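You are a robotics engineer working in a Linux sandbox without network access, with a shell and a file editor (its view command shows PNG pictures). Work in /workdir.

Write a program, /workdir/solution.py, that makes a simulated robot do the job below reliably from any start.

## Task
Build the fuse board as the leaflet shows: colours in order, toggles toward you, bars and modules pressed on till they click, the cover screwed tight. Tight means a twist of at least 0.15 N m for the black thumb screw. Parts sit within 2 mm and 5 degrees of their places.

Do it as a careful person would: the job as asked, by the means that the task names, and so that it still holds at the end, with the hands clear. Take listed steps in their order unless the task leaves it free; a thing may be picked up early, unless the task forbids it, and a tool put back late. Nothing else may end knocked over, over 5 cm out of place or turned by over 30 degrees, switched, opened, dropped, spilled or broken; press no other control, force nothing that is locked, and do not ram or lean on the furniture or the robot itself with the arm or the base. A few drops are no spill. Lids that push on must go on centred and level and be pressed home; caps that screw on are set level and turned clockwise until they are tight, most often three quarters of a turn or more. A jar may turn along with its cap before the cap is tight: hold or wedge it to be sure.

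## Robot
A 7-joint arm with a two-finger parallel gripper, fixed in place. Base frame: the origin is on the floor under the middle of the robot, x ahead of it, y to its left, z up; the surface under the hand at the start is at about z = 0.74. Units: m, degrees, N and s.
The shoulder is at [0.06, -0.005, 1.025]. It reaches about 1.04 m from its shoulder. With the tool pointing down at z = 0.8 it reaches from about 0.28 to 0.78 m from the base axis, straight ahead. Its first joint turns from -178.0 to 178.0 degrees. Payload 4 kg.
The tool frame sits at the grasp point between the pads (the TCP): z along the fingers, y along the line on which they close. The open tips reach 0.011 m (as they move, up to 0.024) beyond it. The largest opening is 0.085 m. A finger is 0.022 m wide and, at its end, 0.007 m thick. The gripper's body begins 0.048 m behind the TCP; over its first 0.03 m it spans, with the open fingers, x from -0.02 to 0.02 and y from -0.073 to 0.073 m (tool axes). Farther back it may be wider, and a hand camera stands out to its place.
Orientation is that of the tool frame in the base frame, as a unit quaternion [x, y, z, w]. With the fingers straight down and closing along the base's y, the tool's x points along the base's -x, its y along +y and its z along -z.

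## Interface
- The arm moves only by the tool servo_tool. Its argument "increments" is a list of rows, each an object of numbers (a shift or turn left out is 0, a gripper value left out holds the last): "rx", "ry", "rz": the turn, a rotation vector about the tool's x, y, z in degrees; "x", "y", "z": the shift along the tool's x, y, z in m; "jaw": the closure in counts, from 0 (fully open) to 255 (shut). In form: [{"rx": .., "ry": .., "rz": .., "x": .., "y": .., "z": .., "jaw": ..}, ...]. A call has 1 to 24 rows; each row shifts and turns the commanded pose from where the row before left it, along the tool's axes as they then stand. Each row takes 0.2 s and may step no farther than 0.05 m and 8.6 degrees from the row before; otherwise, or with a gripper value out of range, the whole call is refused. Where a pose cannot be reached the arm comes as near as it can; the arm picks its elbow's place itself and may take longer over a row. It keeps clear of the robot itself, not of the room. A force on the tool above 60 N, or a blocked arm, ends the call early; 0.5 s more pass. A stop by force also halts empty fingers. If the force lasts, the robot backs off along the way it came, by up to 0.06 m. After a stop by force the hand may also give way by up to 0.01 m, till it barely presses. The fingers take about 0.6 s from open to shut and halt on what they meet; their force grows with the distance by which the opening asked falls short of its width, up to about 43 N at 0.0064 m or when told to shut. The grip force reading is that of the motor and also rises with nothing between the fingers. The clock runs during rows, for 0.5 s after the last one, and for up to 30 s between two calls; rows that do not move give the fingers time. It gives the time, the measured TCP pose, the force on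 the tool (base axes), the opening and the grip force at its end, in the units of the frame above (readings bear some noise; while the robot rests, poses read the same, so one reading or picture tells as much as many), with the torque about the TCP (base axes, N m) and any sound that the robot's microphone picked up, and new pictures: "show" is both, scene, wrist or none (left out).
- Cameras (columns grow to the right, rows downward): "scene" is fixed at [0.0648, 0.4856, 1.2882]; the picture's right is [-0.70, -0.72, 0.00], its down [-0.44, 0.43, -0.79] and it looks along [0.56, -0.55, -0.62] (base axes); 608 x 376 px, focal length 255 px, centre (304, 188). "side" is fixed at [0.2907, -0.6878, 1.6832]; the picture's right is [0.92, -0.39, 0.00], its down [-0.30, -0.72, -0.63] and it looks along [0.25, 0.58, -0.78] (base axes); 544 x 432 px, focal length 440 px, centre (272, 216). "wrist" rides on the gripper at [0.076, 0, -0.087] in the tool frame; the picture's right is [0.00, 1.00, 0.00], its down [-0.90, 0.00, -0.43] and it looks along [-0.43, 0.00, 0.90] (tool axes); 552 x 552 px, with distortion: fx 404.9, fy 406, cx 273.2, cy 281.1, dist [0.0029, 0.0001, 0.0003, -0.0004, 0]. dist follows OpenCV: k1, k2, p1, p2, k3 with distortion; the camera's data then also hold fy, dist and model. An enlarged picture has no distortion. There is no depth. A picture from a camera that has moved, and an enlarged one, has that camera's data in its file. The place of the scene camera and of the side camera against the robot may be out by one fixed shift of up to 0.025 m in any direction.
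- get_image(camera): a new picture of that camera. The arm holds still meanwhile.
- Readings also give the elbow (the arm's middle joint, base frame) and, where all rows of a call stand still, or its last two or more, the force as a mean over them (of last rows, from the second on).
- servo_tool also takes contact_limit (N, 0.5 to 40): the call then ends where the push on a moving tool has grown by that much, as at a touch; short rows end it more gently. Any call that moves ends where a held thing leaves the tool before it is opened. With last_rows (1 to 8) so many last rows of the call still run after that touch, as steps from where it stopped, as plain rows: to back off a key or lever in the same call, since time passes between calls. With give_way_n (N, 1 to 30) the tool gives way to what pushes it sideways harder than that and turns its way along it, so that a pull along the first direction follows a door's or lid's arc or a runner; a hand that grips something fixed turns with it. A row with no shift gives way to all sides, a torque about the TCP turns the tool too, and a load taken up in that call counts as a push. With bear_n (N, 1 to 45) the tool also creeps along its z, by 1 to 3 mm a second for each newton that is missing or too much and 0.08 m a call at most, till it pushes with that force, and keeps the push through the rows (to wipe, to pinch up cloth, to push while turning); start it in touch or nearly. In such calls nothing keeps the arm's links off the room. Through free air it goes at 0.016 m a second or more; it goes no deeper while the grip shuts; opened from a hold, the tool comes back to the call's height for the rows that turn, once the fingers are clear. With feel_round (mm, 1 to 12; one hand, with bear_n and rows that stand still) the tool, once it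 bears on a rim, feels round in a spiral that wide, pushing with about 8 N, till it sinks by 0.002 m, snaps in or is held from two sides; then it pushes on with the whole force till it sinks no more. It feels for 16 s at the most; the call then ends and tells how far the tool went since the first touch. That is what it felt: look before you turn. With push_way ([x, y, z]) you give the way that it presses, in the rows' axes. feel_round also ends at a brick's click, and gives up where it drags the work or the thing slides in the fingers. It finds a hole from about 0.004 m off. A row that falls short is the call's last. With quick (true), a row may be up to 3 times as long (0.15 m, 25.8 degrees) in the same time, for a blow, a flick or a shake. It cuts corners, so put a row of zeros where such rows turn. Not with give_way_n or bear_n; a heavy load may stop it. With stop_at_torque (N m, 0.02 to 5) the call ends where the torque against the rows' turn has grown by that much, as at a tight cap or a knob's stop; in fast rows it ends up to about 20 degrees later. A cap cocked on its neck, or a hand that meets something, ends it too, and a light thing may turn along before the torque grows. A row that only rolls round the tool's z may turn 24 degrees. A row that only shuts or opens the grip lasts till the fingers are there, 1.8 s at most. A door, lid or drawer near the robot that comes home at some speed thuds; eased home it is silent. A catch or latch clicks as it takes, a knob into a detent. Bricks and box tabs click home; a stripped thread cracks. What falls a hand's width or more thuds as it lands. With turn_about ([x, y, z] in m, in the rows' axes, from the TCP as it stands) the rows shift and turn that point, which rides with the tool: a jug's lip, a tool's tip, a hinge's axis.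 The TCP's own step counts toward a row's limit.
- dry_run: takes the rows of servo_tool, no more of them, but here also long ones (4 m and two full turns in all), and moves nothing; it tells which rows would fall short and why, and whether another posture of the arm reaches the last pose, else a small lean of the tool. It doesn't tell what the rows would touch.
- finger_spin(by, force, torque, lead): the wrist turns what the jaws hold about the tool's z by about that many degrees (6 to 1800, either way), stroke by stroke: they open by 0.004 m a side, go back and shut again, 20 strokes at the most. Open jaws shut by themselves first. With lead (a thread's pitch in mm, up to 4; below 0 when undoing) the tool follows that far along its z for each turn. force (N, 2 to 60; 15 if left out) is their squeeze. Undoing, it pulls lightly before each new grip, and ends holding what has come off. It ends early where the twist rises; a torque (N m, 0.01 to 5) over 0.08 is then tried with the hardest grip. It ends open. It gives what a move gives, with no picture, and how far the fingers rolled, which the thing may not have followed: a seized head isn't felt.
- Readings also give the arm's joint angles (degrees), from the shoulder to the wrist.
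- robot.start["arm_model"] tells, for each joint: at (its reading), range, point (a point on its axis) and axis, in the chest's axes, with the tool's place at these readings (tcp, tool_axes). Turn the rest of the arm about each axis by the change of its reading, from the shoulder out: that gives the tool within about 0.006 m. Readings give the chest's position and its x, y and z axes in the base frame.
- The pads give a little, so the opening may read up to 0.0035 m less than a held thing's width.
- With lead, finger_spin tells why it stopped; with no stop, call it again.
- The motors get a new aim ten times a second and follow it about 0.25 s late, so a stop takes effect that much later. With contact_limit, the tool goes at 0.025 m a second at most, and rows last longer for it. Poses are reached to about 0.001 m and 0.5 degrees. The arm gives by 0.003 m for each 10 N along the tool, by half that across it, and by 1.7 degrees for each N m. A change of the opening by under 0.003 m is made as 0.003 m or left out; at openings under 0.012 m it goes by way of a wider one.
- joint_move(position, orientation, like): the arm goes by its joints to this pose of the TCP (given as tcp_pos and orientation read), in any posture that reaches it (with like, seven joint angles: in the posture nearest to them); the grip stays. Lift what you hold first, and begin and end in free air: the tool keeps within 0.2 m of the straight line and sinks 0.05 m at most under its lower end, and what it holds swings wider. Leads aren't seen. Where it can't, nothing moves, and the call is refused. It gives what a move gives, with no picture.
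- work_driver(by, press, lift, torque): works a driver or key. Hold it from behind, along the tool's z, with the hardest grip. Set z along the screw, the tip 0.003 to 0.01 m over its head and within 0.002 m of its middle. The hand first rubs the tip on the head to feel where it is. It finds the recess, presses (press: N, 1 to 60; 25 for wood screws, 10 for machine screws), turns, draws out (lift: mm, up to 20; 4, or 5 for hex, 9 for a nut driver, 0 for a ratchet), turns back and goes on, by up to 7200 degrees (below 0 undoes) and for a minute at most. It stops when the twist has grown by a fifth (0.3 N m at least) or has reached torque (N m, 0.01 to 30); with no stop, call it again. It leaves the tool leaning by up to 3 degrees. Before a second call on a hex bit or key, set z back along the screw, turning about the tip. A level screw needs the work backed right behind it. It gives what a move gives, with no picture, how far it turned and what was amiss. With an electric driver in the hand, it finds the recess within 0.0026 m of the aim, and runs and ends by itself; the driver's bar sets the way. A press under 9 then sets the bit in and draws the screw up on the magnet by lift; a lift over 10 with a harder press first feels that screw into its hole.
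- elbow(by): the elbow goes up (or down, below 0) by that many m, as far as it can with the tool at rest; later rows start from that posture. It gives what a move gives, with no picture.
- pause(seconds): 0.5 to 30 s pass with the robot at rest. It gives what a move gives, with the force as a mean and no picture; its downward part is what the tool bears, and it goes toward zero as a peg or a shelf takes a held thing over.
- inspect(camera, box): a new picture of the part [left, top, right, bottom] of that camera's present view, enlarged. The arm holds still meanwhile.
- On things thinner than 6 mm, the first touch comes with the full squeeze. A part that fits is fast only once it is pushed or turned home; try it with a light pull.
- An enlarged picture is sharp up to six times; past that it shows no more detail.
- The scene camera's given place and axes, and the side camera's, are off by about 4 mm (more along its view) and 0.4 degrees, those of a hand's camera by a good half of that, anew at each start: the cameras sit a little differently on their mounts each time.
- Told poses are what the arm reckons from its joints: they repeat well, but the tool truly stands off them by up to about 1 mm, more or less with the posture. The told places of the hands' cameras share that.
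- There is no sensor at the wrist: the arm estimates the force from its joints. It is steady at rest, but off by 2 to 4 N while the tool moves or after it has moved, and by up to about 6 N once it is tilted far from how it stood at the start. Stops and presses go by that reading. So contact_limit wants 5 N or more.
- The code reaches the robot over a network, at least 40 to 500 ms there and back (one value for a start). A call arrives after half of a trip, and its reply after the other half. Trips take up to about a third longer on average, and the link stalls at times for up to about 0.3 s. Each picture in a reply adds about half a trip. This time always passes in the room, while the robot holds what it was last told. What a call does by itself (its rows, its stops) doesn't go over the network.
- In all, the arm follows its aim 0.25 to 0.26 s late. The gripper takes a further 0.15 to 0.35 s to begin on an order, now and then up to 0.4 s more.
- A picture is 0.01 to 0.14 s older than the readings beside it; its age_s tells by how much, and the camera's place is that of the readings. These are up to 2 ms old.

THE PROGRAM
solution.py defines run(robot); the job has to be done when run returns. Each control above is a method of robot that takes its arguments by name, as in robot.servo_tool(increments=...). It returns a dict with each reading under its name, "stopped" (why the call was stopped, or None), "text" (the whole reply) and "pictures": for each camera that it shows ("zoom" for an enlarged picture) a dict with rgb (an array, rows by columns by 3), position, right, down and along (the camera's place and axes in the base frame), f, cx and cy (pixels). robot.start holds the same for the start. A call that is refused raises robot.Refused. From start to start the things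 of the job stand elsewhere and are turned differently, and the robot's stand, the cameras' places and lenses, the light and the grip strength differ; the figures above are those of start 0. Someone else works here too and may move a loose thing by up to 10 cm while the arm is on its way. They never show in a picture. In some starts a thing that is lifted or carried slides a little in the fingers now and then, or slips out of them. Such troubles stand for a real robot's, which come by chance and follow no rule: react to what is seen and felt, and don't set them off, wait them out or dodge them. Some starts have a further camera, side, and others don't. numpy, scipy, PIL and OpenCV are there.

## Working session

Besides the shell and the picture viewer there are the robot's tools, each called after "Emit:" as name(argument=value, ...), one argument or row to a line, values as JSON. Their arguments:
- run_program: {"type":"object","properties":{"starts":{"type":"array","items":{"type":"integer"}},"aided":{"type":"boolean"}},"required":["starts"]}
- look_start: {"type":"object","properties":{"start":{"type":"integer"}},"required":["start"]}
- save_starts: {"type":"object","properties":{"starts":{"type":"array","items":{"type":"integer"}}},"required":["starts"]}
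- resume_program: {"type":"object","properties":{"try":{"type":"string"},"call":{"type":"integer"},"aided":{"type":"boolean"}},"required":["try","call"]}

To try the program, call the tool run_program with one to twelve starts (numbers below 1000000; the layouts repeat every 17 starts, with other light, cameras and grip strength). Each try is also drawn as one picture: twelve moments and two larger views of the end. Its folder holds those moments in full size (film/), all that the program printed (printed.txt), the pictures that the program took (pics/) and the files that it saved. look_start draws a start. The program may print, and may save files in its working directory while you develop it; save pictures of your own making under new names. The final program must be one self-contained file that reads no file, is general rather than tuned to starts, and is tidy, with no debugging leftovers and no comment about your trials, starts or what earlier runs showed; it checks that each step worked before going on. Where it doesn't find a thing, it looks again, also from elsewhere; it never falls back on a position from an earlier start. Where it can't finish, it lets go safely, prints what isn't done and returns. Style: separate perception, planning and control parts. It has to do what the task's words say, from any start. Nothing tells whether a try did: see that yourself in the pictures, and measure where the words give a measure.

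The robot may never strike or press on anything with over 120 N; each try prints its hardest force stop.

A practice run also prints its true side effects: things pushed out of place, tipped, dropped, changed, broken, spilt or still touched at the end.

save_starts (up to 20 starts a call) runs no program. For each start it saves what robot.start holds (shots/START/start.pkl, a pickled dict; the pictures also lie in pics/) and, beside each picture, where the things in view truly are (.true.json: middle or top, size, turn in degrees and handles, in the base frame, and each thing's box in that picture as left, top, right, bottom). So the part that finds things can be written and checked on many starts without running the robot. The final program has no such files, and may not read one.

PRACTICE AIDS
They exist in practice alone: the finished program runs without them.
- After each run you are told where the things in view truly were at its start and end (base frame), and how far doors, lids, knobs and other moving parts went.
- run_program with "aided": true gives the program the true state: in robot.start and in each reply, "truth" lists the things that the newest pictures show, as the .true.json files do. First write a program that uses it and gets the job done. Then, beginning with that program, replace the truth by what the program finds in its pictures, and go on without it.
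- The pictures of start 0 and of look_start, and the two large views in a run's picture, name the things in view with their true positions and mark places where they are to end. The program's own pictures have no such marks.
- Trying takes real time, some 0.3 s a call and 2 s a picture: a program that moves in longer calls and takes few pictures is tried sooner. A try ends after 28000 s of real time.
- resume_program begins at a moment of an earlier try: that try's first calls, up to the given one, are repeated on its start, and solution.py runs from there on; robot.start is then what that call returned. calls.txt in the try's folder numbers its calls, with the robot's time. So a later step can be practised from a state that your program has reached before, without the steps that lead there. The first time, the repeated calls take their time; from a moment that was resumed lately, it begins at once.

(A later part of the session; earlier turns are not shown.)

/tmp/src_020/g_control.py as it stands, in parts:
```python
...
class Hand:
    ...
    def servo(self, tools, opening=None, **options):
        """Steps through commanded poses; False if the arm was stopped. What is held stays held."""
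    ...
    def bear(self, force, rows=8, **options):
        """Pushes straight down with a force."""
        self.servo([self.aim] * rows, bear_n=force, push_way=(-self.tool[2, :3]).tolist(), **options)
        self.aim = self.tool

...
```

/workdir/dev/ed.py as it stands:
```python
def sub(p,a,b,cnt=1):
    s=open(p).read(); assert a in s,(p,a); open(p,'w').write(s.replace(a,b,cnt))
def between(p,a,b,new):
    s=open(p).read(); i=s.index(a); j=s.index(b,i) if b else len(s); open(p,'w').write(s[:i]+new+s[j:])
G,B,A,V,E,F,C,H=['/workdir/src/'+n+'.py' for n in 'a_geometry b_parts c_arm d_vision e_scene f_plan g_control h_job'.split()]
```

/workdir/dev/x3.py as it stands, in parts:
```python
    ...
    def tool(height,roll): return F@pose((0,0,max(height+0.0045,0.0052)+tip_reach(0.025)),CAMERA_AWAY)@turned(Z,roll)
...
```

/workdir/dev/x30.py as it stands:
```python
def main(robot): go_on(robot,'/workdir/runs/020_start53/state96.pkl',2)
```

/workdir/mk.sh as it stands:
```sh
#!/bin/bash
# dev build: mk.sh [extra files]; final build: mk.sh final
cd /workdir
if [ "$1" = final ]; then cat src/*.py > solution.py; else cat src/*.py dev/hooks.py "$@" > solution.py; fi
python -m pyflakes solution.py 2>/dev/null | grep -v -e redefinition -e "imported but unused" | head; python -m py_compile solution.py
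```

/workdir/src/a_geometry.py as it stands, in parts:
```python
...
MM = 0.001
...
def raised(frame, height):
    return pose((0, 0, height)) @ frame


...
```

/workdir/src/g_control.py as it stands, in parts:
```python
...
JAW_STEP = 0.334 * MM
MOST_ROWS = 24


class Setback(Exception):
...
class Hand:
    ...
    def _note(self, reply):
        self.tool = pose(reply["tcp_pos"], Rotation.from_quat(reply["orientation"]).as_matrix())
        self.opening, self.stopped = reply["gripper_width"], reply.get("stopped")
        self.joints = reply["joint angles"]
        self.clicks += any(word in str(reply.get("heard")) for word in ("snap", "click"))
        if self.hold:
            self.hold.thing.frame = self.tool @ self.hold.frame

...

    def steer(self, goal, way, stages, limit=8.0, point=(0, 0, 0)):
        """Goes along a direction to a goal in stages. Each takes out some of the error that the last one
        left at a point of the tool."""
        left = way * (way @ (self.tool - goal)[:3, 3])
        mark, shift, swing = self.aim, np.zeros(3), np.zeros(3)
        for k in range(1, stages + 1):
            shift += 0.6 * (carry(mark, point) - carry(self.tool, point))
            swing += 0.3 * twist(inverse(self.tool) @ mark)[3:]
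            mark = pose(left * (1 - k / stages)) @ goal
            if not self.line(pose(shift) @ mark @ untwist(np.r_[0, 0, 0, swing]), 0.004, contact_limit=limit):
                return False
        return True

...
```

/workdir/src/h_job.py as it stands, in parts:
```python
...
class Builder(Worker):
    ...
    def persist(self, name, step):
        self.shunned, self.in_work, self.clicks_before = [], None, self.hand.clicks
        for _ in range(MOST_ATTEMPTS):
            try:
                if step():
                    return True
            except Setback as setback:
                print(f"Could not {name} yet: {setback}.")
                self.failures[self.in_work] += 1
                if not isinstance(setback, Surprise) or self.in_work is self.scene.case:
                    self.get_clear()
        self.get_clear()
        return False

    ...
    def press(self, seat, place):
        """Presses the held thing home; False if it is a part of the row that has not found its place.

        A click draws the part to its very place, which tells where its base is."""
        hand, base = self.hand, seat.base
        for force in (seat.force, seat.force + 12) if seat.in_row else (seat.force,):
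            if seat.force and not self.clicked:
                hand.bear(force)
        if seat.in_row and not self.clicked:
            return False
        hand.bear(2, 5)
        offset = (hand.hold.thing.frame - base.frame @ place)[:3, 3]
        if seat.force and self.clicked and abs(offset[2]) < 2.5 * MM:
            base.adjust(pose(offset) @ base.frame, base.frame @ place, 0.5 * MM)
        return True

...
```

```bash
cd /workdir; grep -B14 -A8 "'pop'" runs/020_start64/log.txt | cut -c1-190; grep -B3 -A2 "'thud'" runs/*/log.txt | cut -c1-220
```

```text
   #662 1335s se4  [ 478.1 -118.5  866.4] e1.0/0.2 rel[ 0.1 -0.1 32.4] F [ 1.5  0.5 -2.7] w60.8 q[-28  31 -16 104   9  47 -82]  
   #663 1338s se8  [ 477.9 -118.7  867. ] e0.8/0.2 rel[ 0.3 -0.3 32.9] F [ 1.2  1.1 -2.1] w60.8 q[-28  30 -16 104   9  47 -82]  
 glance 664 False sight1.00 agr0.66 sup0.29 sight0.19 agr0.26 sup0.14
   #665 1341s se7  [ 486.8 -126.9  901. ] e0.7/0.5 rel[ 8.7  9.  66.7] F [-0.6  2.5 -1.1] w84.6 q[-36  35 -17  90  -3  65 -80]  
   #667 1346s se20  [ 520.  -102.3  893.6] e0.8/0.3 rel[-16.8  43.2  59.4] F [ 0.9 -0.4 -3.2] w84.6 q[-20  55 -30  61  26 100 -19]  
 refine blank [666, 668] [ 477.6 -111.4  764.4  -90.3    0.     0. ] -> [ 478.2 -111.8  764.9   89.9   -0.1    0.3] sight2.0 agr0.76 new0.17 sup0.69 mk1.00
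 glance 668 False sight1.99 agr0.76 sup0.70 sight0.44 agr0.42 sup0.16
 pick blank [ -4.8   0.   66.4   0.    0.  180. ] w45 c0.4 lean0
   #669 1353s se21  [ 480.  -117.2  865.7] e1.4/0.4  F [ 1.3  0.  -0.9] w60.8 q[-54  47 -64 102  48  63  62]  
 last_look 670 [-1.  -0.5  0.4] sight0.47 agr0.57 sup0.56
   #671 1355s se2 cont=12 [ 478.4 -116.7  857.2] e0.9/0.3  F [ 2.   1.  -1.5] w60.8   
   #672 1356s se4 cont=8.0 [ 478.1 -117.5  844.2] e0.9/0.4  F [ 1.   0.7 -0.2] w60.8   
   #673 1358s se4 cont=8.0 [ 478.4 -117.3  831.5] e1.5/0.5  F [ 0.9  1.5 -1.9] w60.8   
   #674 1360s se1  [ 477.6 -117.4  831.9] e0.6/0.4  F [-0.1  1.2 -1.2] w44.9 q[-53  50 -61 105  51  59  60]  
   #675 1362s se7 cont=20 [ 478.5 -117.3  861.8] e1.5/0.4  F [ 0.6  2.  -1.6] w44.9   {'heard': 'pop'}
 hold 676 [ 1.9  0.  -0.6  0.  -3.9 -0.2] sup0.59 agr0.66
   #677 1366s se14  [ 478.4 -118.9  910.9] e1.4/0.4  F [ 2.   2.4 -1.6] w44.9 q[-61  47 -71  97  40  68  71]  
 stretch
   #678 1369s se8  [ 478.3 -118.8  922. ] e0.8/0.4  F [ 0.8  3.3 -3.1] w44.9 q[-61  46 -72  96  39  70  72]  
   #679 1371s se6  [ 477.6 -118.4  999.8] e0.2/0.4  F [ 1.5  2.  -2.2] w44.9 q[-63  42 -76  88  33  80  75]  
   #680 1375s jo0  [ 463.8 -114.1 1059.9] e0.6/0.2  F [ 2.2  2.  -1.5] w44.9 q[-16  16   0  86   0  79  92]  
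   #681 1377s se8  [ 477.3 -118.3  911.7] e0.4/0.1  F [ 0.2  2.  -0.9] w44.9 q[-24  27  -5  99  -6  57 113]  
!! #681 Could not fit the blank yet: the arm fell short.
runs/020_start62/log.txt- hold 67 [-0.9  0.1 -0.5 -0.4  0.3  0.4] sup0.73 agr0.72
runs/020_start62/log.txt- put_down [ 364.9  434.2  747.  -140.     0.    90. ] lean1
runs/020_start62/log.txt-   #68 176s se24  [527.8 261.6 873.1] e2.3/0.4  F [-0.3 -0.1 -0.7] w84.0 q[ 22  41 -12  81   9  60  78]  
runs/020_start62/log.txt:   #69 179s se15  [357.1 439.2 864.9] e75.4/0.4  F [0.7 0.1 2.2] w73.3 q[ 47  41 -15  82  12  58  66] STOP:stopped in row 11: the held thing left the tool; the commanded pose is now the measured 
runs/020_start62/log.txt-!! #69 Could not fit the blue bar yet: it slipped out of the fingers.
runs/020_start62/log.txt-   #70 182s se8  [357.3 439.3 867.1] e0.7/0.1  F [0.2 0.1 1.2] w76.4 q[ 47  41 -15  82  12  59  66]  
--
runs/020_start62/log.txt-   #622 1318s se1  [366.9 359.3 806. ] e1.6/0.4  F [-0.1  1.8  2.1] w44.7 q[ 35  42 -23  99  22  44 -68]  
runs/020_start62/log.txt-   #623 1320s se7 cont=20 [366.8 359.8 835.4] e0.9/0.4  F [ 0.6  1.4 -2.3] w44.7   
runs/020_start62/log.txt- hold 624 [ 0.2  0.2 -0.6  0.2  0.1  0.1] sup0.71 agr0.64
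runs/020_start62/log.txt:   #625 1324s se24  [476.4 215.3 922.3] e340.5/56.6  F [-0.7  0.3  0.9] w34.3 q[ 17  30 -18  91  13  61 -69] STOP:stopped in row 13: the held thing left the tool; the commanded pose is now the me
runs/020_start62/log.txt-!! #625 Could not fit the green breaker yet: it slipped out of the fingers.
runs/020_start62/log.txt-   #626 1326s se7  [546.1 227.7 958.3] e0.7/0.3  F [1.  1.6 0.2] w85.3 q[ 18  50 -19  49  12  99 -50]  
--
runs/020_start62/log.txt-   #900 1931s se1  [354.5 404.2 805.1] e0.9/0.4  F [-0.3 -0.1  1.1] w45.2 q[ 33  48 -36  93  34  50  58]  
runs/020_start62/log.txt-   #901 1933s se6 cont=20 [354.6 404.3 835.5] e0.7/0.4  F [-2.  -0.2 -2.7] w45.2   
runs/020_start62/log.txt- hold 902 [-1.5 -0.  -0.8  0.  -0.3 -0.4] sup0.64 agr0.64
runs/020_start62/log.txt:   #903 1938s se24  [475.5 264.7 921.1] e137.8/48.1  F [-1.   2.1 -0.9] w34.1 q[ 16  34 -26  88  16  62  29] STOP:stopped in row 17: the held thing left the tool; the commanded pose is now the me
runs/020_start62/log.txt-!! #903 Could not fit the blank yet: it slipped out of the fingers.
runs/020_start62/log.txt-   #904 1940s se6  [522.6 316.5 958.6] e0.4/0.1  F [-0.4  0.8 -1.1] w85.3 q[ 28  54 -22  43  18 102  29]  
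--
runs/020_start64/log.txt-   #44 111s se1  [524.5  11.4 788.5] e0.7/0.3  F [ 1.3 -1.4 -0.1] w34.7 q[-15  43 -25 101  26  41 -23]  
runs/020_start64/log.txt-   #45 113s se3  [524.   11.8 800.2] e0.4/0.5  F [  1.3   1.  -16.4] w34.7 q[-15  42 -25 101  25  43 -22]  
runs/020_start64/log.txt- put_down [ 420.  -20.  740. -110.    0.    0.] lean0
runs/020_start64/log.txt:   #46 118s se24  [434.4  -6.6 850.4] e17.3/9.6  F [ 0.6  1.9 -1.7] w27.7 q[-32  33 -44 115  32  44  20] STOP:stopped in row 22: the held thing left the tool; the commanded pose is now the measur
runs/020_start64/log.txt-!! #46 Could not stand the case facing the robot yet: it slipped out of the fingers.
runs/020_start64/log.txt-   #47 121s se8  [434.6  -6.6 867. ] e0.2/0.0  F [ 0.4  1.4 -0.9] w27.7 q[-34  31 -46 114  30  47  22]  
```

```bash
cd /workdir; cat > /tmp/e2.py <<'EOF'
exec(open('dev/ed.py').read())
sub(C,'''        self.clicks += any(word in str(reply.get("heard")) for word in ("snap", "click"))
''','''        heard = str(reply.get("heard"))
        self.clicks += ("snap" in heard or "click" in heard) - ("pop" in heard)
''')
sub(C,'''    def steer(self''','''    def nudge_down(self, force):
        """Pushes down in small steps up to a force, but not on after a click or once the fingers slide."""
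        height, clicks = self.tool[2, 3], self.clicks
        for _ in range(math.ceil(force * ARM_GIVE / (2 * MM)) + 1):
            if not self.servo([raised(self.aim, -2 * MM)]) or self.clicks > clicks or height - self.tool[2, 3] > 2.5 * MM:
                break
        self.aim = self.tool

    def steer(self''')
sub(C,'''MOST_ROWS = 24
''','''MOST_ROWS = 24
ARM_GIVE = 0.3 * MM
''')
sub(H,'''        for force in (seat.force, seat.force + 12) if seat.in_row else (seat.force,):
            if seat.force and not self.clicked:
                hand.bear(force)
        if seat.in_row and not self.clicked:
            return False
''','''        if seat.in_row:
            for force in (seat.force, seat.force + 12):
                if not self.clicked:
                    hand.bear(force)
            if not self.clicked:
                return False
        elif seat.force and not self.clicked:
            hand.nudge_down(seat.force)
''')
sub(H,'''        for force in (seat.force, seat.force + 12) if''' if False else '''        self.shunned, self.in_work, self.clicks_before''','''        self.shunned, self.in_work, self.clicks_before''')
EOF
python /tmp/e2.py; ./mk.sh dev/x30.py; sed -i 's/state96.pkl.,2/state96.pkl'"'"',1/' dev/x30.py; cat dev/x30.py; ./mk.sh dev/x30.py
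```

```text
def main(robot): go_on(robot,'/workdir/runs/020_start53/state96.pkl',1)
```

Emit:
resume_program(
  try="runs/020_start53",
  call=96,
)

```text
start 53: the program ran to its end; ended at 331 s after 70 calls; force stops 0; side effects: none; picture: runs/022_start53/film.png
truly, at the start (base frame, m): fuse board case middle [0.561, -0.016, 0.784], turned -4.0 degrees; black cable entry middle [0.554, -0.237, 0.762], turned -90.0 degrees; black cable entry middle [0.554, -0.301, 0.762], turned -90.0 degrees; black cable entry middle [0.52, -0.177, 0.753], turned 21.0 degrees; black cable entry middle [0.492, -0.492, 0.753], turned 132.0 degrees; white fuse board cover middle [0.684, -0.333, 0.776], turned -90.0 degrees; red isolator module middle [0.784, 0.43, 0.764], turned 0.0 degrees; teal leakage module middle [0.718, 0.324, 0.789], turned -90.0 degrees; black breaker module middle [0.604, 0.363, 0.789], turned -90.0 degrees; yellow breaker module middle [0.604, 0.222, 0.789], turned -90.0 degrees; blue breaker module middle [0.604, 0.269, 0.789], turned -90.0 degrees; orange breaker module middle [0.604, 0.175, 0.789], turned -90.0 degrees; purple breaker module middle [0.604, 0.41, 0.789], turned -90.0 degrees; green breaker module middle [0.604, 0.316, 0.789], turned -90.0 degrees; grey blank module middle [0.718, 0.256, 0.785], turned -90.0 degrees; grey blank module middle [0.767, 0.151, 0.758], turned -48.0 degrees
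truly, at the end (base frame, m): fuse board case middle [0.571, -0.009, 0.784], turned -90.0 degrees; black cable entry middle [0.554, -0.237, 0.762], turned -90.0 degrees; black cable entry middle [0.554, -0.301, 0.762], turned -90.0 degrees; black cable entry middle [0.52, -0.177, 0.753], turned 21.0 degrees; black cable entry middle [0.492, -0.492, 0.753], turned 132.0 degrees; white fuse board cover middle [0.684, -0.333, 0.776], turned -90.0 degrees; red isolator module middle [0.784, 0.43, 0.764], turned 0.0 degrees; teal leakage module middle [0.718, 0.324, 0.789], turned -90.0 degrees; black breaker module middle [0.604, 0.363, 0.789], turned -90.0 degrees; yellow breaker module middle [0.604, 0.222, 0.789], turned -90.0 degrees; blue breaker module middle [0.604, 0.269, 0.789], turned -90.0 degrees; orange breaker module middle [0.604, 0.175, 0.789], turned -90.0 degrees; purple breaker module middle [0.604, 0.41, 0.789], turned -90.0 degrees; green breaker module middle [0.604, 0.316, 0.789], turned -90.0 degrees; grey blank module middle [0.718, 0.256, 0.785], turned -90.0 degrees; grey blank module middle [0.767, 0.151, 0.758], turned -48.0 degrees
```

```bash
cd /workdir; grep -n -E -A40 'line_up' runs/022_start53/log.txt | cut -c1-170 | tail -37
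```

```text
42: line_up lean29 sight0.12 agr0.27 sup0.69 case [569.9  -9.4 -90. ] doubt0.4
43-   #135 289s se1 cont=8.0 [607.9 -66.  805.3] e1.0/0.3 rel[ 0.4 -0.2 17.7] F [ 1.  -1.9 -0.4] w84.0   
44-   #136 290s se1 cont=8.0 [608.3 -65.8 802.1] e0.9/0.4 rel[ 0.2  0.2 14.5] F [ 0.3 -2.  -0.4] w84.0   
45-   #137 290s se1 cont=8.0 [608.3 -65.6 799.9] e1.2/0.5 rel[-0.   0.2 12.3] F [ 0.3 -1.6 -0.4] w84.0   
46-   #138 291s se1 cont=8.0 [608.4 -65.9 795.9] e1.3/0.3 rel[0.3 0.3 8.3] F [ 0.7 -1.2 -1.4] w84.0   
47-   #139 293s se5 cont=7 [609.4 -65.8 789.2] e6.7/0.8 rel[0.2 1.3 1.6] F [ 1.8 -0.5 -1. ] w84.0  TOUCH 
48-   #140 294s se1  [609.3 -65.8 788.9] e1.7/0.1 rel[0.2 1.2 1.3] F [ 2.  -1.   1.7] w84.0 q[ -23   42  -19  115  -51   -8 -116]  
49-   #141 295s se1  [609.3 -65.8 788.8] e3.6/0.3 rel[0.2 1.2 1.2] F [ 0.6 -1.2  5.4] w84.0 q[ -23   43  -19  115  -51   -9 -116]  
50-   #142 296s se1  [609.3 -65.7 788.7] e5.5/0.4 rel[0.1 1.2 1.1] F [-0.4 -1.   9.4] w84.0 q[ -23   43  -20  115  -51   -9 -116]  
51-   #143 296s se1  [609.4 -65.8 788.8] e7.6/0.5 rel[0.2 1.3 1.2] F [-1.4 -0.6 13. ] w84.0 q[ -24   43  -20  115  -51   -9 -116]  
52-   #144 297s se1  [609.6 -65.8 788.7] e9.6/0.6 rel[0.2 1.5 1.1] F [-0.9 -0.3 15.9] w84.0 q[ -24   43  -20  115  -50  -10 -116]  
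53-   #145 299s se5 bear=2 [609.3 -65.7 789.2] e0.6/0.6 rel[0.1 1.2 1.6] F [ 2.1 -2.2  1. ] w84.0   
54-   #146 300s se1  [607.9 -65.7 787.6] e2.1/0.4 rel[ 0.1 -0.2 -0. ] F [-0.1 -0.6 -3. ] w85.2 q[ -22   42  -17  115  -52   -8 -115]  
55-   #147 301s se4  [590.8 -64.9 818.4] e1.9/0.4 rel[ -0.7 -17.3  30.8] F [ 0.7 -1.1 -1.1] w85.2 q[ -19   36  -13  117  -55   -3 -114]  
56-   #148 304s se8  [591.8 -65.8 869.8] e1.3/0.4 rel[  0.2 -16.3  82.2] F [ 0.8 -0.8 -0.7] w85.2 q[  -3   29    9  116  -53   12 -120]  
57- glance 149 False sight1.00 agr0.72 sup0.59 sight0.12 agr0.27 sup0.69
58-   #150 307s se12  [596.9 -62.1 879.5] e1.7/0.7 rel[ -3.5 -11.2  91.9] F [-1.  -0.3 -0.5] w85.2 q[   2   32   17  100  -25   37 -103]  
59-   #152 311s se19  [641.7 -60.7 878.5] e2.2/0.7 rel[-4.9 33.6 90.9] F [ 0.8 -0.8 -0.6] w85.2 q[ -6  61   3  39  -2  98 -42]  
60-   #153 312s se1  [641.8 -60.3 881.6] e0.9/0.2 rel[-5.3 33.7 94. ] F [ 0.8 -1.  -0.5] w85.2 q[ -5  60   3  40  -2  97 -42]  
61- refine green bar [151, 154] [618.8 -65.5 772.7  90.    0.   -0. ] -> [618.6 -65.6 773.3  90.    0.    0.7] sight2.0 agr0.82 new0.71 sup0.69 mk0.95
62- glance 154 False sight0.12 agr0.27 sup0.69 sight2.00 agr0.82 sup0.69
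63-   #155 314s se7  [619.  -66.2 836.6] e1.1/0.5 rel[ 0.6 10.9 49. ] F [ 0.2 -0.4  0.1] w0.0 q[ -5  46   3  77  -3  57 -51]  
64-   #156 317s se9 cont=7 [619.5 -66.  820.2] e9.6/0.5 rel[ 0.4 11.4 32.6] F [ 1.4 -0.9  0.2] w0.0  TOUCH 
65-   #157 319s se8 bear=38 [619.3 -65.9 818.8] e1.4/0.2 rel[ 0.3 11.2 31.2] F [-13.7   0.   38.9] w0.0   {'heard': 'snap'}
66-   #158 320s se3 bear=2 [619.4 -65.9 819. ] e0.2/0.2 rel[ 0.3 11.3 31.4] F [-0.8 -0.9  3.7] w0.0   
67-   #159 321s se1  [619.4 -65.9 819. ] e0.0/0.0 rel[ 0.3 11.3 31.4] F [-0.5 -1.1  3.7] w0.0 q[ -5  47   4  78  -3  55 -51]  
68-   #160 322s se4  [619.8 -65.3 852.2] e1.9/0.0 rel[-0.3 11.7 64.6] F [ 0.8 -1.5 -1.3] w0.0 q[ -5  45   4  76  -3  60 -51]  
69-   #161 324s se8  [619.7 -65.4 864.9] e2.6/0.0 rel[-0.2 11.6 77.3] F [ 1.  -2.7 -1.6] w0.0 q[ -5  44   4  75  -3  61 -51]  
70-   #162 325s se1  [619.6 -66.5 868.3] e1.0/0.0 rel[ 0.9 11.5 80.7] F [ 0.9 -2.  -2.1] w0.0 q[ -5  44   4  75  -3  62 -51]  
71-   #163 327s se7  [620.5 -82.3 883.1] e0.5/0.1 rel[16.7 12.4 95.4] F [ 1.2 -0.8 -1.5] w85.2 q[-17  49  -4  63 -10  76 -34]  
72-   #165 331s se16  [602.4 -14.  869.3] e0.6/0.4 rel[-51.6  -5.8  81.7] F [ 1.5 -2.7  0.5] w85.2 q[ 18  44   5  82  29  62 -31]  
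73- refine green bar [164, 166] [618.6 -65.6 773.3  90.    0.    0.7] -> [619.3 -65.7 772.5  89.9  -0.    0.4] sight2.0 agr0.63 new0.48 sup0.69 mk0.69
74- glance 166 True sight2.00 agr0.63 sup0.70 sight0.59 agr0.64 sup0.54
75-END calls 166 t 331.2 cpu 5 pics 15 MB 142
```

```bash
cd /workdir; cat > /tmp/e3.py <<'EOF'
exec(open('dev/ed.py').read())
between(C,'''    def nudge_down(self''','''    def steer(self''','''    def nudge_down(self, force):
        """Pushes down in small steps up to a force, but not on after a click or once the fingers slide."""
        height, clicks = self.tool[2, 3], self.clicks
        for _ in range(9):
            moved = self.servo([raised(self.aim, -2 * MM)])
            if not moved or self.push > force or self.clicks > clicks or height - self.tool[2, 3] > 1.8 * MM:
                break
        self.aim = self.tool

''')
sub(C,'''ARM_GIVE = 0.3 * MM
''','')
sub(C,'''        self.joints = reply["joint angles"]
''','''        self.joints, self.push = reply["joint angles"], reply["wrist_force"][2]
''')
EOF
python /tmp/e3.py; ./mk.sh; rm -rf /tmp/src_023; cp -r src /tmp/src_023; df -h /workdir | tail -1; du -sh runs; free -m
```

```text
/dev/vda        252G  4.6G   77G   6% /
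3.0G	runs
               total        used        free      shared  buff/cache   available
Mem:            3984         371        3535          13         314        3612
Swap:              0           0           0
```

Emit:
run_program(
  starts=[68,70,71,72,73,77,81,82,83,84],
)

```text
start 68: the program ran to its end; ended at 2040 s after 1093 calls; force stops 0; side effects: none; picture: runs/023_start68/film.png
truly, at the start (base frame, m): fuse board case middle [0.655, -0.07, 0.784], turned -90.0 degrees; black cable entry middle [0.567, -0.246, 0.762], turned -175.0 degrees; black cable entry middle [0.608, -0.347, 0.762], turned -93.0 degrees; black cable entry middle [0.604, -0.411, 0.762], turned -93.0 degrees; black cable entry middle [0.601, -0.475, 0.762], turned -93.0 degrees; white fuse board cover middle [0.736, -0.386, 0.776], turned -93.0 degrees; red isolator module middle [0.768, 0.348, 0.789], turned -90.0 degrees; teal leakage module middle [0.768, 0.274, 0.789], turned -90.0 degrees; black breaker module middle [0.654, 0.313, 0.789], turned -90.0 degrees; yellow breaker module middle [0.654, 0.172, 0.789], turned -90.0 degrees; blue breaker module middle [0.654, 0.219, 0.789], turned -90.0 degrees; orange breaker module middle [0.654, 0.125, 0.789], turned -90.0 degrees; purple breaker module middle [0.654, 0.36, 0.789], turned -90.0 degrees; green breaker module middle [0.654, 0.266, 0.789], turned -90.0 degrees; grey blank module middle [0.819, 0.189, 0.758], turned 9.0 degrees; grey blank module middle [0.768, 0.15, 0.785], turned -90.0 degrees
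truly, at the end (base frame, m): fuse board case middle [0.52, -0.07, 0.784], turned -90.0 degrees; black cable entry middle [0.603, 0.02, 0.781], turned 90.0 degrees; black cable entry middle [0.603, -0.16, 0.781], turned -90.0 degrees; black cable entry middle [0.602, -0.1, 0.781], turned -90.0 degrees; black cable entry middle [0.602, -0.04, 0.781], turned -90.0 degrees; white fuse board cover middle [0.52, -0.07, 0.821], turned -90.0 degrees; red isolator module middle [0.498, 0.02, 0.803], turned -90.0 degrees; teal leakage module middle [0.498, -0.016, 0.803], turned -90.0 degrees; black breaker module middle [0.499, -0.043, 0.804], turned -90.0 degrees; yellow breaker module middle [0.499, -0.061, 0.803], turned -90.0 degrees; blue breaker module middle [0.499, -0.079, 0.803], turned -90.0 degrees; orange breaker module middle [0.499, -0.097, 0.803], turned -90.0 degrees; purple breaker module middle [0.499, -0.115, 0.804], turned -90.0 degrees; green breaker module middle [0.499, -0.133, 0.804], turned -90.0 degrees; grey blank module middle [0.499, -0.169, 0.8], turned 90.0 degrees; grey blank module middle [0.499, -0.151, 0.8], turned -90.0 degrees
The fuse board is built. 5 setbacks

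start 70: the program ran to its end; ended at 2544 s after 1174 calls; force stops 0; side effects: none; picture: runs/023_start70/film.png
truly, at the start (base frame, m): fuse board case middle [0.561, -0.016, 0.784], turned -4.0 degrees; black cable entry middle [0.554, -0.237, 0.762], turned -90.0 degrees; black cable entry middle [0.554, -0.301, 0.762], turned -90.0 degrees; black cable entry middle [0.52, -0.177, 0.753], turned 21.0 degrees; black cable entry middle [0.492, -0.492, 0.753], turned 133.0 degrees; white fuse board cover middle [0.684, -0.333, 0.776], turned -90.0 degrees; red isolator module middle [0.784, 0.431, 0.764], turned 0.0 degrees; teal leakage module middle [0.718, 0.324, 0.789], turned -90.0 degrees; black breaker module middle [0.604, 0.363, 0.789], turned -90.0 degrees; yellow breaker module middle [0.604, 0.222, 0.789], turned -90.0 degrees; blue breaker module middle [0.604, 0.269, 0.789], turned -90.0 degrees; orange breaker module middle [0.604, 0.175, 0.789], turned -90.0 degrees; purple breaker module middle [0.604, 0.41, 0.789], turned -90.0 degrees; green breaker module middle [0.604, 0.316, 0.789], turned -90.0 degrees; grey blank module middle [0.718, 0.256, 0.785], turned -90.0 degrees; grey blank module middle [0.767, 0.151, 0.758], turned -48.0 degrees
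truly, at the end (base frame, m): fuse board case middle [0.571, -0.009, 0.784], turned -90.0 degrees; black cable entry middle [0.654, -0.099, 0.781], turned 90.0 degrees; black cable entry middle [0.654, -0.039, 0.781], turned -90.0 degrees; black cable entry middle [0.653, 0.021, 0.781], turned 90.0 degrees; black cable entry middle [0.653, 0.081, 0.781], turned -90.0 degrees; white fuse board cover middle [0.571, -0.009, 0.821], turned -90.0 degrees; red isolator module middle [0.549, 0.081, 0.804], turned -90.0 degrees; teal leakage module middle [0.549, 0.045, 0.804], turned -90.0 degrees; black breaker module middle [0.549, 0.018, 0.803], turned -90.0 degrees; yellow breaker module middle [0.549, 0.0, 0.803], turned -90.0 degrees; blue breaker module middle [0.549, -0.018, 0.803], turned -90.0 degrees; orange breaker module middle [0.549, -0.036, 0.804], turned -90.0 degrees; purple breaker module middle [0.549, -0.054, 0.803], turned -90.0 degrees; green breaker module middle [0.549, -0.072, 0.803], turned -90.0 degrees; grey blank module middle [0.549, -0.091, 0.799], turned -90.0 degrees; grey blank module middle [0.549, -0.108, 0.8], turned 90.0 degrees
The fuse board is built. 6 setbacks

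start 71: the program ran to its end; ended at 2262 s after 1096 calls; force stops 0; side effects: none; picture: runs/023_start71/film.png
truly, at the start (base frame, m): fuse board case middle [0.594, -0.134, 0.784], turned -10.0 degrees; black cable entry middle [0.498, -0.28, 0.753], turned -8.0 degrees; black cable entry middle [0.554, -0.401, 0.762], turned -90.0 degrees; black cable entry middle [0.554, -0.465, 0.762], turned -90.0 degrees; black cable entry middle [0.554, -0.529, 0.762], turned -90.0 degrees; white fuse board cover middle [0.684, -0.433, 0.776], turned -90.0 degrees; red isolator module middle [0.718, 0.298, 0.789], turned -90.0 degrees; teal leakage module middle [0.718, 0.224, 0.789], turned -90.0 degrees; black breaker module middle [0.604, 0.263, 0.789], turned -90.0 degrees; yellow breaker module middle [0.604, 0.122, 0.789], turned -90.0 degrees; blue breaker module middle [0.604, 0.169, 0.789], turned -90.0 degrees; orange breaker module middle [0.604, 0.075, 0.789], turned -90.0 degrees; purple breaker module middle [0.604, 0.31, 0.789], turned -90.0 degrees; green breaker module middle [0.604, 0.216, 0.789], turned -90.0 degrees; grey blank module middle [0.76, 0.045, 0.757], turned -90.0 degrees; grey blank module middle [0.765, 0.127, 0.758], turned -3.0 degrees
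truly, at the end (base frame, m): fuse board case middle [0.539, -0.11, 0.784], turned -90.0 degrees; black cable entry middle [0.622, -0.021, 0.781], turned -90.0 degrees; black cable entry middle [0.622, -0.081, 0.781], turned -90.0 degrees; black cable entry middle [0.622, -0.2, 0.781], turned -90.0 degrees; black cable entry middle [0.622, -0.14, 0.781], turned -90.0 degrees; white fuse board cover middle [0.539, -0.11, 0.821], turned -90.0 degrees; red isolator module middle [0.517, -0.02, 0.804], turned -90.0 degrees; teal leakage module middle [0.517, -0.056, 0.804], turned -90.0 degrees; black breaker module middle [0.518, -0.083, 0.803], turned -90.0 degrees; yellow breaker module middle [0.518, -0.101, 0.803], turned -90.0 degrees; blue breaker module middle [0.518, -0.119, 0.803], turned -90.0 degrees; orange breaker module middle [0.518, -0.137, 0.803], turned -90.0 degrees; purple breaker module middle [0.518, -0.155, 0.803], turned -90.0 degrees; green breaker module middle [0.518, -0.173, 0.803], turned -90.0 degrees; grey blank module middle [0.517, -0.191, 0.799], turned 90.0 degrees; grey blank module middle [0.517, -0.209, 0.8], turned 90.0 degrees
The fuse board is built. 4 setbacks

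start 72: the program ran to its end; ended at 2316 s after 1140 calls; force stops 0; side effects: none; picture: runs/023_start72/film.png
truly, at the start (base frame, m): fuse board case middle [0.52, -0.04, 0.784], turned -3.0 degrees; black cable entry middle [0.558, -0.292, 0.762], turned -90.0 degrees; black cable entry middle [0.584, -0.21, 0.753], turned 53.0 degrees; black cable entry middle [0.517, -0.253, 0.762], turned 72.0 degrees; black cable entry middle [0.571, -0.525, 0.762], turned 28.0 degrees; white fuse board cover middle [0.688, -0.388, 0.776], turned -90.0 degrees; red isolator module middle [0.794, 0.347, 0.763], turned 0.0 degrees; teal leakage module middle [0.718, 0.274, 0.789], turned -90.0 degrees; black breaker module middle [0.604, 0.313, 0.789], turned -90.0 degrees; yellow breaker module middle [0.604, 0.172, 0.789], turned -90.0 degrees; blue breaker module middle [0.604, 0.219, 0.789], turned -90.0 degrees; orange breaker module middle [0.604, 0.125, 0.789], turned -90.0 degrees; purple breaker module middle [0.604, 0.36, 0.789], turned -90.0 degrees; green breaker module middle [0.604, 0.266, 0.789], turned -90.0 degrees; grey blank module middle [0.767, 0.217, 0.758], turned -1.0 degrees; grey blank module middle [0.702, 0.105, 0.758], turned -93.0 degrees
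truly, at the end (base frame, m): fuse board case middle [0.51, -0.08, 0.784], turned -90.0 degrees; black cable entry middle [0.593, -0.051, 0.781], turned 90.0 degrees; black cable entry middle [0.593, -0.17, 0.781], turned 90.0 degrees; black cable entry middle [0.593, 0.01, 0.781], turned -90.0 degrees; black cable entry middle [0.593, -0.111, 0.781], turned 90.0 degrees; white fuse board cover middle [0.511, -0.08, 0.821], turned -90.0 degrees; red isolator module middle [0.489, 0.009, 0.803], turned -90.0 degrees; teal leakage module middle [0.489, -0.026, 0.803], turned -90.0 degrees; black breaker module middle [0.489, -0.053, 0.803], turned -90.0 degrees; yellow breaker module middle [0.489, -0.071, 0.804], turned -90.0 degrees; blue breaker module middle [0.489, -0.089, 0.804], turned -90.0 degrees; orange breaker module middle [0.489, -0.107, 0.804], turned -90.0 degrees; purple breaker module middle [0.489, -0.125, 0.803], turned -90.0 degrees; green breaker module middle [0.489, -0.143, 0.803], turned -90.0 degrees; grey blank module middle [0.488, -0.179, 0.799], turned 90.0 degrees; grey blank module middle [0.488, -0.161, 0.8], turned 90.0 degrees
The fuse board is built. 6 setbacks

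start 73: the program ran to its end; ended at 2144 s after 1148 calls; force stops 0; side effects: none; picture: runs/023_start73/film.png
truly, at the start (base frame, m): fuse board case middle [0.555, 0.03, 0.784], turned -90.0 degrees; black cable entry middle [0.482, -0.131, 0.752], turned 180.0 degrees; black cable entry middle [0.504, -0.251, 0.762], turned -90.0 degrees; black cable entry middle [0.504, -0.315, 0.762], turned -90.0 degrees; black cable entry middle [0.504, -0.379, 0.762], turned -90.0 degrees; white fuse board cover middle [0.634, -0.283, 0.776], turned -90.0 degrees; red isolator module middle [0.668, 0.448, 0.789], turned -90.0 degrees; teal leakage module middle [0.668, 0.374, 0.789], turned -90.0 degrees; black breaker module middle [0.554, 0.413, 0.789], turned -90.0 degrees; yellow breaker module middle [0.554, 0.272, 0.789], turned -90.0 degrees; blue breaker module middle [0.554, 0.319, 0.789], turned -90.0 degrees; orange breaker module middle [0.554, 0.225, 0.789], turned -90.0 degrees; purple breaker module middle [0.554, 0.46, 0.789], turned -90.0 degrees; green breaker module middle [0.554, 0.366, 0.789], turned -90.0 degrees; grey blank module middle [0.715, 0.32, 0.758], turned 15.0 degrees; grey blank module middle [0.67, 0.221, 0.784], turned -98.0 degrees
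truly, at the end (base frame, m): fuse board case middle [0.555, 0.03, 0.784], turned -90.0 degrees; black cable entry middle [0.638, -0.06, 0.781], turned 90.0 degrees; black cable entry middle [0.638, 0.12, 0.781], turned 90.0 degrees; black cable entry middle [0.638, 0.0, 0.781], turned 90.0 degrees; black cable entry middle [0.638, 0.06, 0.781], turned 90.0 degrees; white fuse board cover middle [0.554, 0.029, 0.821], turned -90.0 degrees; red isolator module middle [0.532, 0.12, 0.804], turned -90.0 degrees; teal leakage module middle [0.533, 0.084, 0.804], turned -90.0 degrees; black breaker module middle [0.533, 0.057, 0.804], turned -90.0 degrees; yellow breaker module middle [0.533, 0.039, 0.804], turned -90.0 degrees; blue breaker module middle [0.533, 0.021, 0.803], turned -90.0 degrees; orange breaker module middle [0.533, 0.003, 0.804], turned -90.0 degrees; purple breaker module middle [0.533, -0.015, 0.804], turned -90.0 degrees; green breaker module middle [0.533, -0.033, 0.804], turned -90.0 degrees; grey blank module middle [0.533, -0.069, 0.8], turned 90.0 degrees; grey blank module middle [0.533, -0.051, 0.8], turned -90.0 degrees
The fuse board is built. 11 setbacks

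start 77: the program ran to its end; ended at 2448 s after 1080 calls; force stops 0; side effects: none; picture: runs/023_start77/film.png
truly, at the start (base frame, m): fuse board case middle [0.619, 0.019, 0.784], turned -1.0 degrees; black cable entry middle [0.633, -0.158, 0.753], turned -22.0 degrees; black cable entry middle [0.518, -0.345, 0.762], turned 27.0 degrees; black cable entry middle [0.566, -0.368, 0.762], turned -88.0 degrees; black cable entry middle [0.57, -0.469, 0.762], turned 85.0 degrees; white fuse board cover middle [0.695, -0.333, 0.776], turned -88.0 degrees; red isolator module middle [0.784, 0.399, 0.764], turned 0.0 degrees; teal leakage module middle [0.718, 0.324, 0.789], turned -90.0 degrees; black breaker module middle [0.604, 0.363, 0.789], turned -90.0 degrees; yellow breaker module middle [0.604, 0.222, 0.789], turned -90.0 degrees; blue breaker module middle [0.604, 0.269, 0.789], turned -90.0 degrees; orange breaker module middle [0.604, 0.175, 0.789], turned -90.0 degrees; purple breaker module middle [0.604, 0.41, 0.789], turned -90.0 degrees; green breaker module middle [0.604, 0.316, 0.789], turned -90.0 degrees; grey blank module middle [0.718, 0.256, 0.785], turned -90.0 degrees; grey blank module middle [0.757, 0.166, 0.758], turned -23.0 degrees
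truly, at the end (base frame, m): fuse board case middle [0.519, -0.031, 0.784], turned -90.0 degrees; black cable entry middle [0.602, -0.121, 0.781], turned -90.0 degrees; black cable entry middle [0.602, 0.059, 0.781], turned 90.0 degrees; black cable entry middle [0.602, -0.001, 0.781], turned -90.0 degrees; black cable entry middle [0.602, -0.061, 0.781], turned 90.0 degrees; white fuse board cover middle [0.519, -0.031, 0.821], turned -90.0 degrees; red isolator module middle [0.498, 0.059, 0.803], turned -90.0 degrees; teal leakage module middle [0.497, 0.024, 0.803], turned -90.0 degrees; black breaker module middle [0.498, -0.004, 0.804], turned -90.0 degrees; yellow breaker module middle [0.498, -0.022, 0.803], turned -90.0 degrees; blue breaker module middle [0.498, -0.04, 0.804], turned -90.0 degrees; orange breaker module middle [0.498, -0.058, 0.804], turned -90.0 degrees; purple breaker module middle [0.498, -0.076, 0.804], turned -90.0 degrees; green breaker module middle [0.498, -0.094, 0.804], turned -90.0 degrees; grey blank module middle [0.497, -0.112, 0.799], turned -90.0 degrees; grey blank module middle [0.497, -0.13, 0.8], turned 90.0 degrees
The fuse board is built. 3 setbacks

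start 81: the program ran to its end; ended at 2175 s after 1114 calls; force stops 0; side effects: none; picture: runs/023_start81/film.png
truly, at the start (base frame, m): fuse board case middle [0.524, -0.011, 0.784], turned -180.0 degrees; black cable entry middle [0.503, -0.153, 0.753], turned 115.0 degrees; black cable entry middle [0.554, -0.301, 0.762], turned -90.0 degrees; black cable entry middle [0.554, -0.365, 0.762], turned -90.0 degrees; black cable entry middle [0.56, -0.465, 0.762], turned -146.0 degrees; white fuse board cover middle [0.684, -0.333, 0.776], turned -90.0 degrees; red isolator module middle [0.718, 0.398, 0.789], turned -90.0 degrees; teal leakage module middle [0.787, 0.255, 0.764], turned 0.0 degrees; black breaker module middle [0.604, 0.363, 0.789], turned -90.0 degrees; yellow breaker module middle [0.604, 0.222, 0.789], turned -90.0 degrees; blue breaker module middle [0.604, 0.269, 0.789], turned -90.0 degrees; orange breaker module middle [0.604, 0.175, 0.789], turned -90.0 degrees; purple breaker module middle [0.604, 0.41, 0.789], turned -90.0 degrees; green breaker module middle [0.604, 0.316, 0.789], turned -90.0 degrees; grey blank module middle [0.698, 0.142, 0.756], turned -90.0 degrees; grey blank module middle [0.718, 0.2, 0.785], turned -90.0 degrees
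truly, at the end (base frame, m): fuse board case middle [0.498, -0.029, 0.784], turned -90.0 degrees; black cable entry middle [0.581, 0.061, 0.781], turned 90.0 degrees; black cable entry middle [0.581, -0.059, 0.781], turned -90.0 degrees; black cable entry middle [0.581, 0.001, 0.781], turned 90.0 degrees; black cable entry middle [0.581, -0.119, 0.781], turned -91.0 degrees; white fuse board cover middle [0.498, -0.029, 0.821], turned -90.0 degrees; red isolator module middle [0.476, 0.061, 0.804], turned -90.0 degrees; teal leakage module middle [0.476, 0.026, 0.804], turned -90.0 degrees; black breaker module middle [0.477, -0.002, 0.804], turned -90.0 degrees; yellow breaker module middle [0.477, -0.02, 0.804], turned -90.0 degrees; blue breaker module middle [0.477, -0.038, 0.804], turned -90.0 degrees; orange breaker module middle [0.477, -0.056, 0.804], turned -90.0 degrees; purple breaker module middle [0.477, -0.074, 0.804], turned -90.0 degrees; green breaker module middle [0.477, -0.092, 0.804], turned -90.0 degrees; grey blank module middle [0.476, -0.127, 0.799], turned -90.0 degrees; grey blank module middle [0.476, -0.11, 0.799], turned -90.0 degrees
The fuse board is built. 7 setbacks

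start 82: the program ran to its end; ended at 2163 s after 1023 calls; force stops 0; side effects: none; picture: runs/023_start82/film.png
truly, at the start (base frame, m): fuse board case middle [0.515, -0.16, 0.784], turned -90.0 degrees; black cable entry middle [0.507, -0.387, 0.762], turned -91.0 degrees; black cable entry middle [0.643, -0.3, 0.753], turned 50.0 degrees; black cable entry middle [0.505, -0.515, 0.762], turned -91.0 degrees; black cable entry middle [0.52, -0.619, 0.762], turned -68.0 degrees; white fuse board cover middle [0.635, -0.485, 0.776], turned -91.0 degrees; red isolator module middle [0.668, 0.248, 0.789], turned -90.0 degrees; teal leakage module middle [0.668, 0.174, 0.789], turned -90.0 degrees; black breaker module middle [0.554, 0.213, 0.789], turned -90.0 degrees; yellow breaker module middle [0.554, 0.072, 0.789], turned -90.0 degrees; blue breaker module middle [0.554, 0.119, 0.789], turned -90.0 degrees; orange breaker module middle [0.554, 0.025, 0.789], turned -90.0 degrees; purple breaker module middle [0.554, 0.26, 0.789], turned -90.0 degrees; green breaker module middle [0.554, 0.166, 0.789], turned -90.0 degrees; grey blank module middle [0.683, 0.292, 0.779], turned 102.0 degrees; grey blank module middle [0.734, 0.083, 0.755], turned 0.0 degrees
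truly, at the end (base frame, m): fuse board case middle [0.515, -0.16, 0.784], turned -90.0 degrees; black cable entry middle [0.597, -0.13, 0.781], turned -90.0 degrees; black cable entry middle [0.598, -0.25, 0.781], turned -90.0 degrees; black cable entry middle [0.597, -0.069, 0.781], turned -90.0 degrees; black cable entry middle [0.598, -0.19, 0.781], turned -90.0 degrees; white fuse board cover middle [0.514, -0.16, 0.821], turned -89.0 degrees; red isolator module middle [0.492, -0.07, 0.804], turned -90.0 degrees; teal leakage module middle [0.493, -0.106, 0.804], turned -90.0 degrees; black breaker module middle [0.493, -0.133, 0.804], turned -90.0 degrees; yellow breaker module middle [0.493, -0.151, 0.804], turned -90.0 degrees; blue breaker module middle [0.493, -0.169, 0.803], turned -90.0 degrees; orange breaker module middle [0.494, -0.187, 0.804], turned -90.0 degrees; purple breaker module middle [0.494, -0.205, 0.804], turned -90.0 degrees; green breaker module middle [0.494, -0.223, 0.804], turned -90.0 degrees; grey blank module middle [0.493, -0.241, 0.799], turned -90.0 degrees; grey blank module middle [0.493, -0.259, 0.799], turned -90.0 degrees
The fuse board is built. 4 setbacks

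start 83: the program ran to its end; ended at 1986 s after 1061 calls; force stops 0; side effects: none; picture: runs/023_start83/film.png
truly, at the start (base frame, m): fuse board case middle [0.472, -0.026, 0.784], turned -180.0 degrees; black cable entry middle [0.492, -0.177, 0.758], turned -111.0 degrees; black cable entry middle [0.518, -0.301, 0.762], turned -87.0 degrees; black cable entry middle [0.509, -0.365, 0.762], turned -92.0 degrees; black cable entry middle [0.528, -0.501, 0.747], turned 37.0 degrees; white fuse board cover middle [0.64, -0.337, 0.776], turned -92.0 degrees; red isolator module middle [0.706, 0.409, 0.788], turned 177.0 degrees; teal leakage module middle [0.668, 0.324, 0.789], turned -90.0 degrees; black breaker module middle [0.554, 0.363, 0.789], turned -90.0 degrees; yellow breaker module middle [0.554, 0.222, 0.789], turned -90.0 degrees; blue breaker module middle [0.554, 0.269, 0.789], turned -90.0 degrees; orange breaker module middle [0.554, 0.175, 0.789], turned -90.0 degrees; purple breaker module middle [0.554, 0.41, 0.789], turned -90.0 degrees; green breaker module middle [0.554, 0.316, 0.789], turned -90.0 degrees; grey blank module middle [0.706, 0.151, 0.758], turned -53.0 degrees; grey blank module middle [0.636, 0.177, 0.784], turned -178.0 degrees
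truly, at the end (base frame, m): fuse board case middle [0.519, -0.029, 0.784], turned -90.0 degrees; black cable entry middle [0.602, 0.001, 0.781], turned 90.0 degrees; black cable entry middle [0.601, -0.059, 0.781], turned 90.0 degrees; black cable entry middle [0.602, 0.06, 0.781], turned -90.0 degrees; black cable entry middle [0.601, -0.12, 0.781], turned 90.0 degrees; white fuse board cover middle [0.52, -0.028, 0.821], turned -90.0 degrees; red isolator module middle [0.498, 0.061, 0.804], turned -90.0 degrees; teal leakage module middle [0.497, 0.026, 0.804], turned -90.0 degrees; black breaker module middle [0.498, -0.002, 0.804], turned -90.0 degrees; yellow breaker module middle [0.498, -0.02, 0.804], turned -90.0 degrees; blue breaker module middle [0.497, -0.038, 0.804], turned -90.0 degrees; orange breaker module middle [0.497, -0.056, 0.804], turned -90.0 degrees; purple breaker module middle [0.497, -0.074, 0.804], turned -90.0 degrees; green breaker module middle [0.497, -0.092, 0.804], turned -90.0 degrees; grey blank module middle [0.497, -0.127, 0.8], turned -90.0 degrees; grey blank module middle [0.497, -0.11, 0.799], turned -90.0 degrees
The fuse board is built. 3 setbacks

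start 84: the program ran to its end; ended at 2190 s after 1034 calls; force stops 0; side effects: none; picture: runs/023_start84/film.png
truly, at the start (base frame, m): fuse board case middle [0.586, -0.028, 0.784], turned 179.0 degrees; black cable entry middle [0.561, -0.252, 0.762], turned -160.0 degrees; black cable entry middle [0.604, -0.351, 0.762], turned -90.0 degrees; black cable entry middle [0.604, -0.415, 0.762], turned -90.0 degrees; black cable entry middle [0.604, -0.479, 0.762], turned -90.0 degrees; white fuse board cover middle [0.734, -0.383, 0.776], turned -90.0 degrees; red isolator module middle [0.774, 0.346, 0.789], turned -91.0 degrees; teal leakage module middle [0.772, 0.272, 0.789], turned -91.0 degrees; black breaker module middle [0.659, 0.314, 0.789], turned -91.0 degrees; yellow breaker module middle [0.656, 0.173, 0.789], turned -91.0 degrees; blue breaker module middle [0.657, 0.22, 0.789], turned -91.0 degrees; orange breaker module middle [0.654, 0.126, 0.789], turned -91.0 degrees; purple breaker module middle [0.661, 0.361, 0.789], turned -91.0 degrees; green breaker module middle [0.658, 0.267, 0.789], turned -91.0 degrees; grey blank module middle [0.738, 0.214, 0.784], turned 170.0 degrees; grey blank module middle [0.817, 0.204, 0.758], turned 1.0 degrees
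truly, at the end (base frame, m): fuse board case middle [0.52, -0.08, 0.784], turned -90.0 degrees; black cable entry middle [0.602, 0.01, 0.781], turned -90.0 degrees; black cable entry middle [0.603, -0.109, 0.781], turned 90.0 degrees; black cable entry middle [0.603, -0.169, 0.781], turned 90.0 degrees; black cable entry middle [0.603, -0.049, 0.781], turned 90.0 degrees; white fuse board cover middle [0.519, -0.079, 0.821], turned -90.0 degrees; red isolator module middle [0.497, 0.011, 0.804], turned -90.0 degrees; teal leakage module middle [0.498, -0.025, 0.804], turned -90.0 degrees; black breaker module middle [0.498, -0.053, 0.804], turned -90.0 degrees; yellow breaker module middle [0.498, -0.071, 0.804], turned -90.0 degrees; blue breaker module middle [0.498, -0.089, 0.804], turned -90.0 degrees; orange breaker module middle [0.498, -0.107, 0.804], turned -90.0 degrees; purple breaker module middle [0.498, -0.124, 0.804], turned -90.0 degrees; green breaker module middle [0.498, -0.142, 0.804], turned -90.0 degrees; grey blank module middle [0.498, -0.16, 0.8], turned -90.0 degrees; grey blank module middle [0.498, -0.178, 0.8], turned 90.0 degrees
The fuse board is built. 2 setbacks
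```

```bash
cd /workdir; for d in runs/023*; do echo $d $(tail -1 $d/log.txt); grep '^!!' $d/log.txt | cut -c4-130; done; ls runs/023_start68 | grep -v state
```

```text
runs/023_start68 END calls 1093 t 2039.8 cpu 111 pics 225 MB 289
#350 Could not fit the black breaker yet: it slid in the fingers.
#655 Could not fit the comb yet: it slid in the fingers.
#806 Could not fit the cover yet: it slid in the fingers.
#861 Could not fit the thumb screw yet: it is not where it was.
#1004 Could not tighten the thumb screw yet: it is not down tight.
#1093 The fuse board is built.
runs/023_start70 END calls 1174 t 2543.7 cpu 118 pics 245 MB 276
#209 Could not fit the cable entry yet: it slipped out of the fingers.
#422 Could not fit the red isolator yet: it slid in the fingers.
#903 Could not fit the thumb screw yet: it is not where it was.
#929 Could not fit the thumb screw yet: it slid in the fingers.
#1063 Could not tighten the thumb screw yet: it is not down tight.
#1144 Could not tighten the thumb screw yet: it is not down tight.
#1174 The fuse board is built.
runs/023_start71 END calls 1096 t 2261.8 cpu 110 pics 224 MB 271
#606 Could not fit the blank yet: it is not where it was.
#700 Could not fit the blank yet: it is not where it was.
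#986 Could not tighten the thumb screw yet: it is not down tight.
#1076 Could not tighten the thumb screw yet: it is not down tight.
#1096 The fuse board is built.
runs/023_start72 END calls 1140 t 2315.4 cpu 120 pics 242 MB 284
#326 Could not fit the red isolator yet: it slipped out of the fingers.
#346 Could not fit the red isolator yet: it slipped out of the fingers.
#549 Could not fit the purple breaker yet: it slid in the fingers.
#631 Could not fit the blank yet: it slipped out of the fingers.
#1039 Could not tighten the thumb screw yet: it is not down tight.
#1121 Could not tighten the thumb screw yet: it is not down tight.
#1140 The fuse board is built.
runs/023_start73 END calls 1148 t 2143.5 cpu 126 pics 256 MB 276
#90 Could not fit the green bar yet: it slid in the fingers.
#92 Could not fit the green bar yet: it slipped out of the fingers.
#291 Could not fit the cable entry yet: it slid in the fingers.
#600 Could not fit the blank yet: it slipped out of the fingers.
#649 Could not fit the blank yet: it slid in the fingers.
#726 Could not fit the comb yet: it slipped out of the fingers.
#745 Could not fit the comb yet: it slipped out of the fingers.
#767 Could not fit the comb yet: it slipped out of the fingers.
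#892 Could not fit the thumb screw yet: it is not where it was.
#912 Could not fit the thumb screw yet: it is not where it was.
#1049 Could not tighten the thumb screw yet: it is not down tight.
#1148 The fuse board is built.
runs/023_start77 END calls 1080 t 2447.3 cpu 111 pics 224 MB 273
#81 Could not fit the blue bar yet: it is not where it was.
#964 Could not tighten the thumb screw yet: it is not down tight.
#1060 Could not tighten the thumb screw yet: it is not down tight.
#1080 The fuse board is built.
runs/023_start81 END calls 1114 t 2175.0 cpu 112 pics 229 MB 292
#432 Could not fit the black breaker yet: it slid in the fingers.
#553 Could not fit the purple breaker yet: it slipped out of the fingers.
#603 Could not fit the green breaker yet: it slipped out of the fingers.
#744 Could not fit the comb yet: there is no clear way.
#783 Could not fit the comb yet: it slid in the fingers.
#989 Could not tighten the thumb screw yet: it is not down tight.
#1089 Could not tighten the thumb screw yet: it is not down tight.
#1114 The fuse board is built.
runs/023_start82 END calls 1023 t 2162.0 cpu 106 pics 205 MB 274
#556 Could not fit the blank yet: it is not where it was.
#702 Could not fit the comb yet: it slid in the fingers.
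#906 Could not tighten the thumb screw yet: it is not down tight.
#1004 Could not tighten the thumb screw yet: it is not down tight.
#1023 The fuse board is built.
runs/023_start83 END calls 1061 t 1986.3 cpu 111 pics 213 MB 275
#749 Could not fit the comb yet: it slid in the fingers.
#948 Could not tighten the thumb screw yet: it is not down tight.
#1041 Could not tighten the thumb screw yet: it is not down tight.
#1061 The fuse board is built.
runs/023_start84 END calls 1034 t 2189.8 cpu 101 pics 196 MB 294
#890 Could not tighten the thumb screw yet: it is not down tight.
#1015 Could not tighten the thumb screw yet: it is not down tight.
#1034 The fuse board is built.
calls.txt
film
film.png
log.txt
p
pics
printed.txt
solution.py
```

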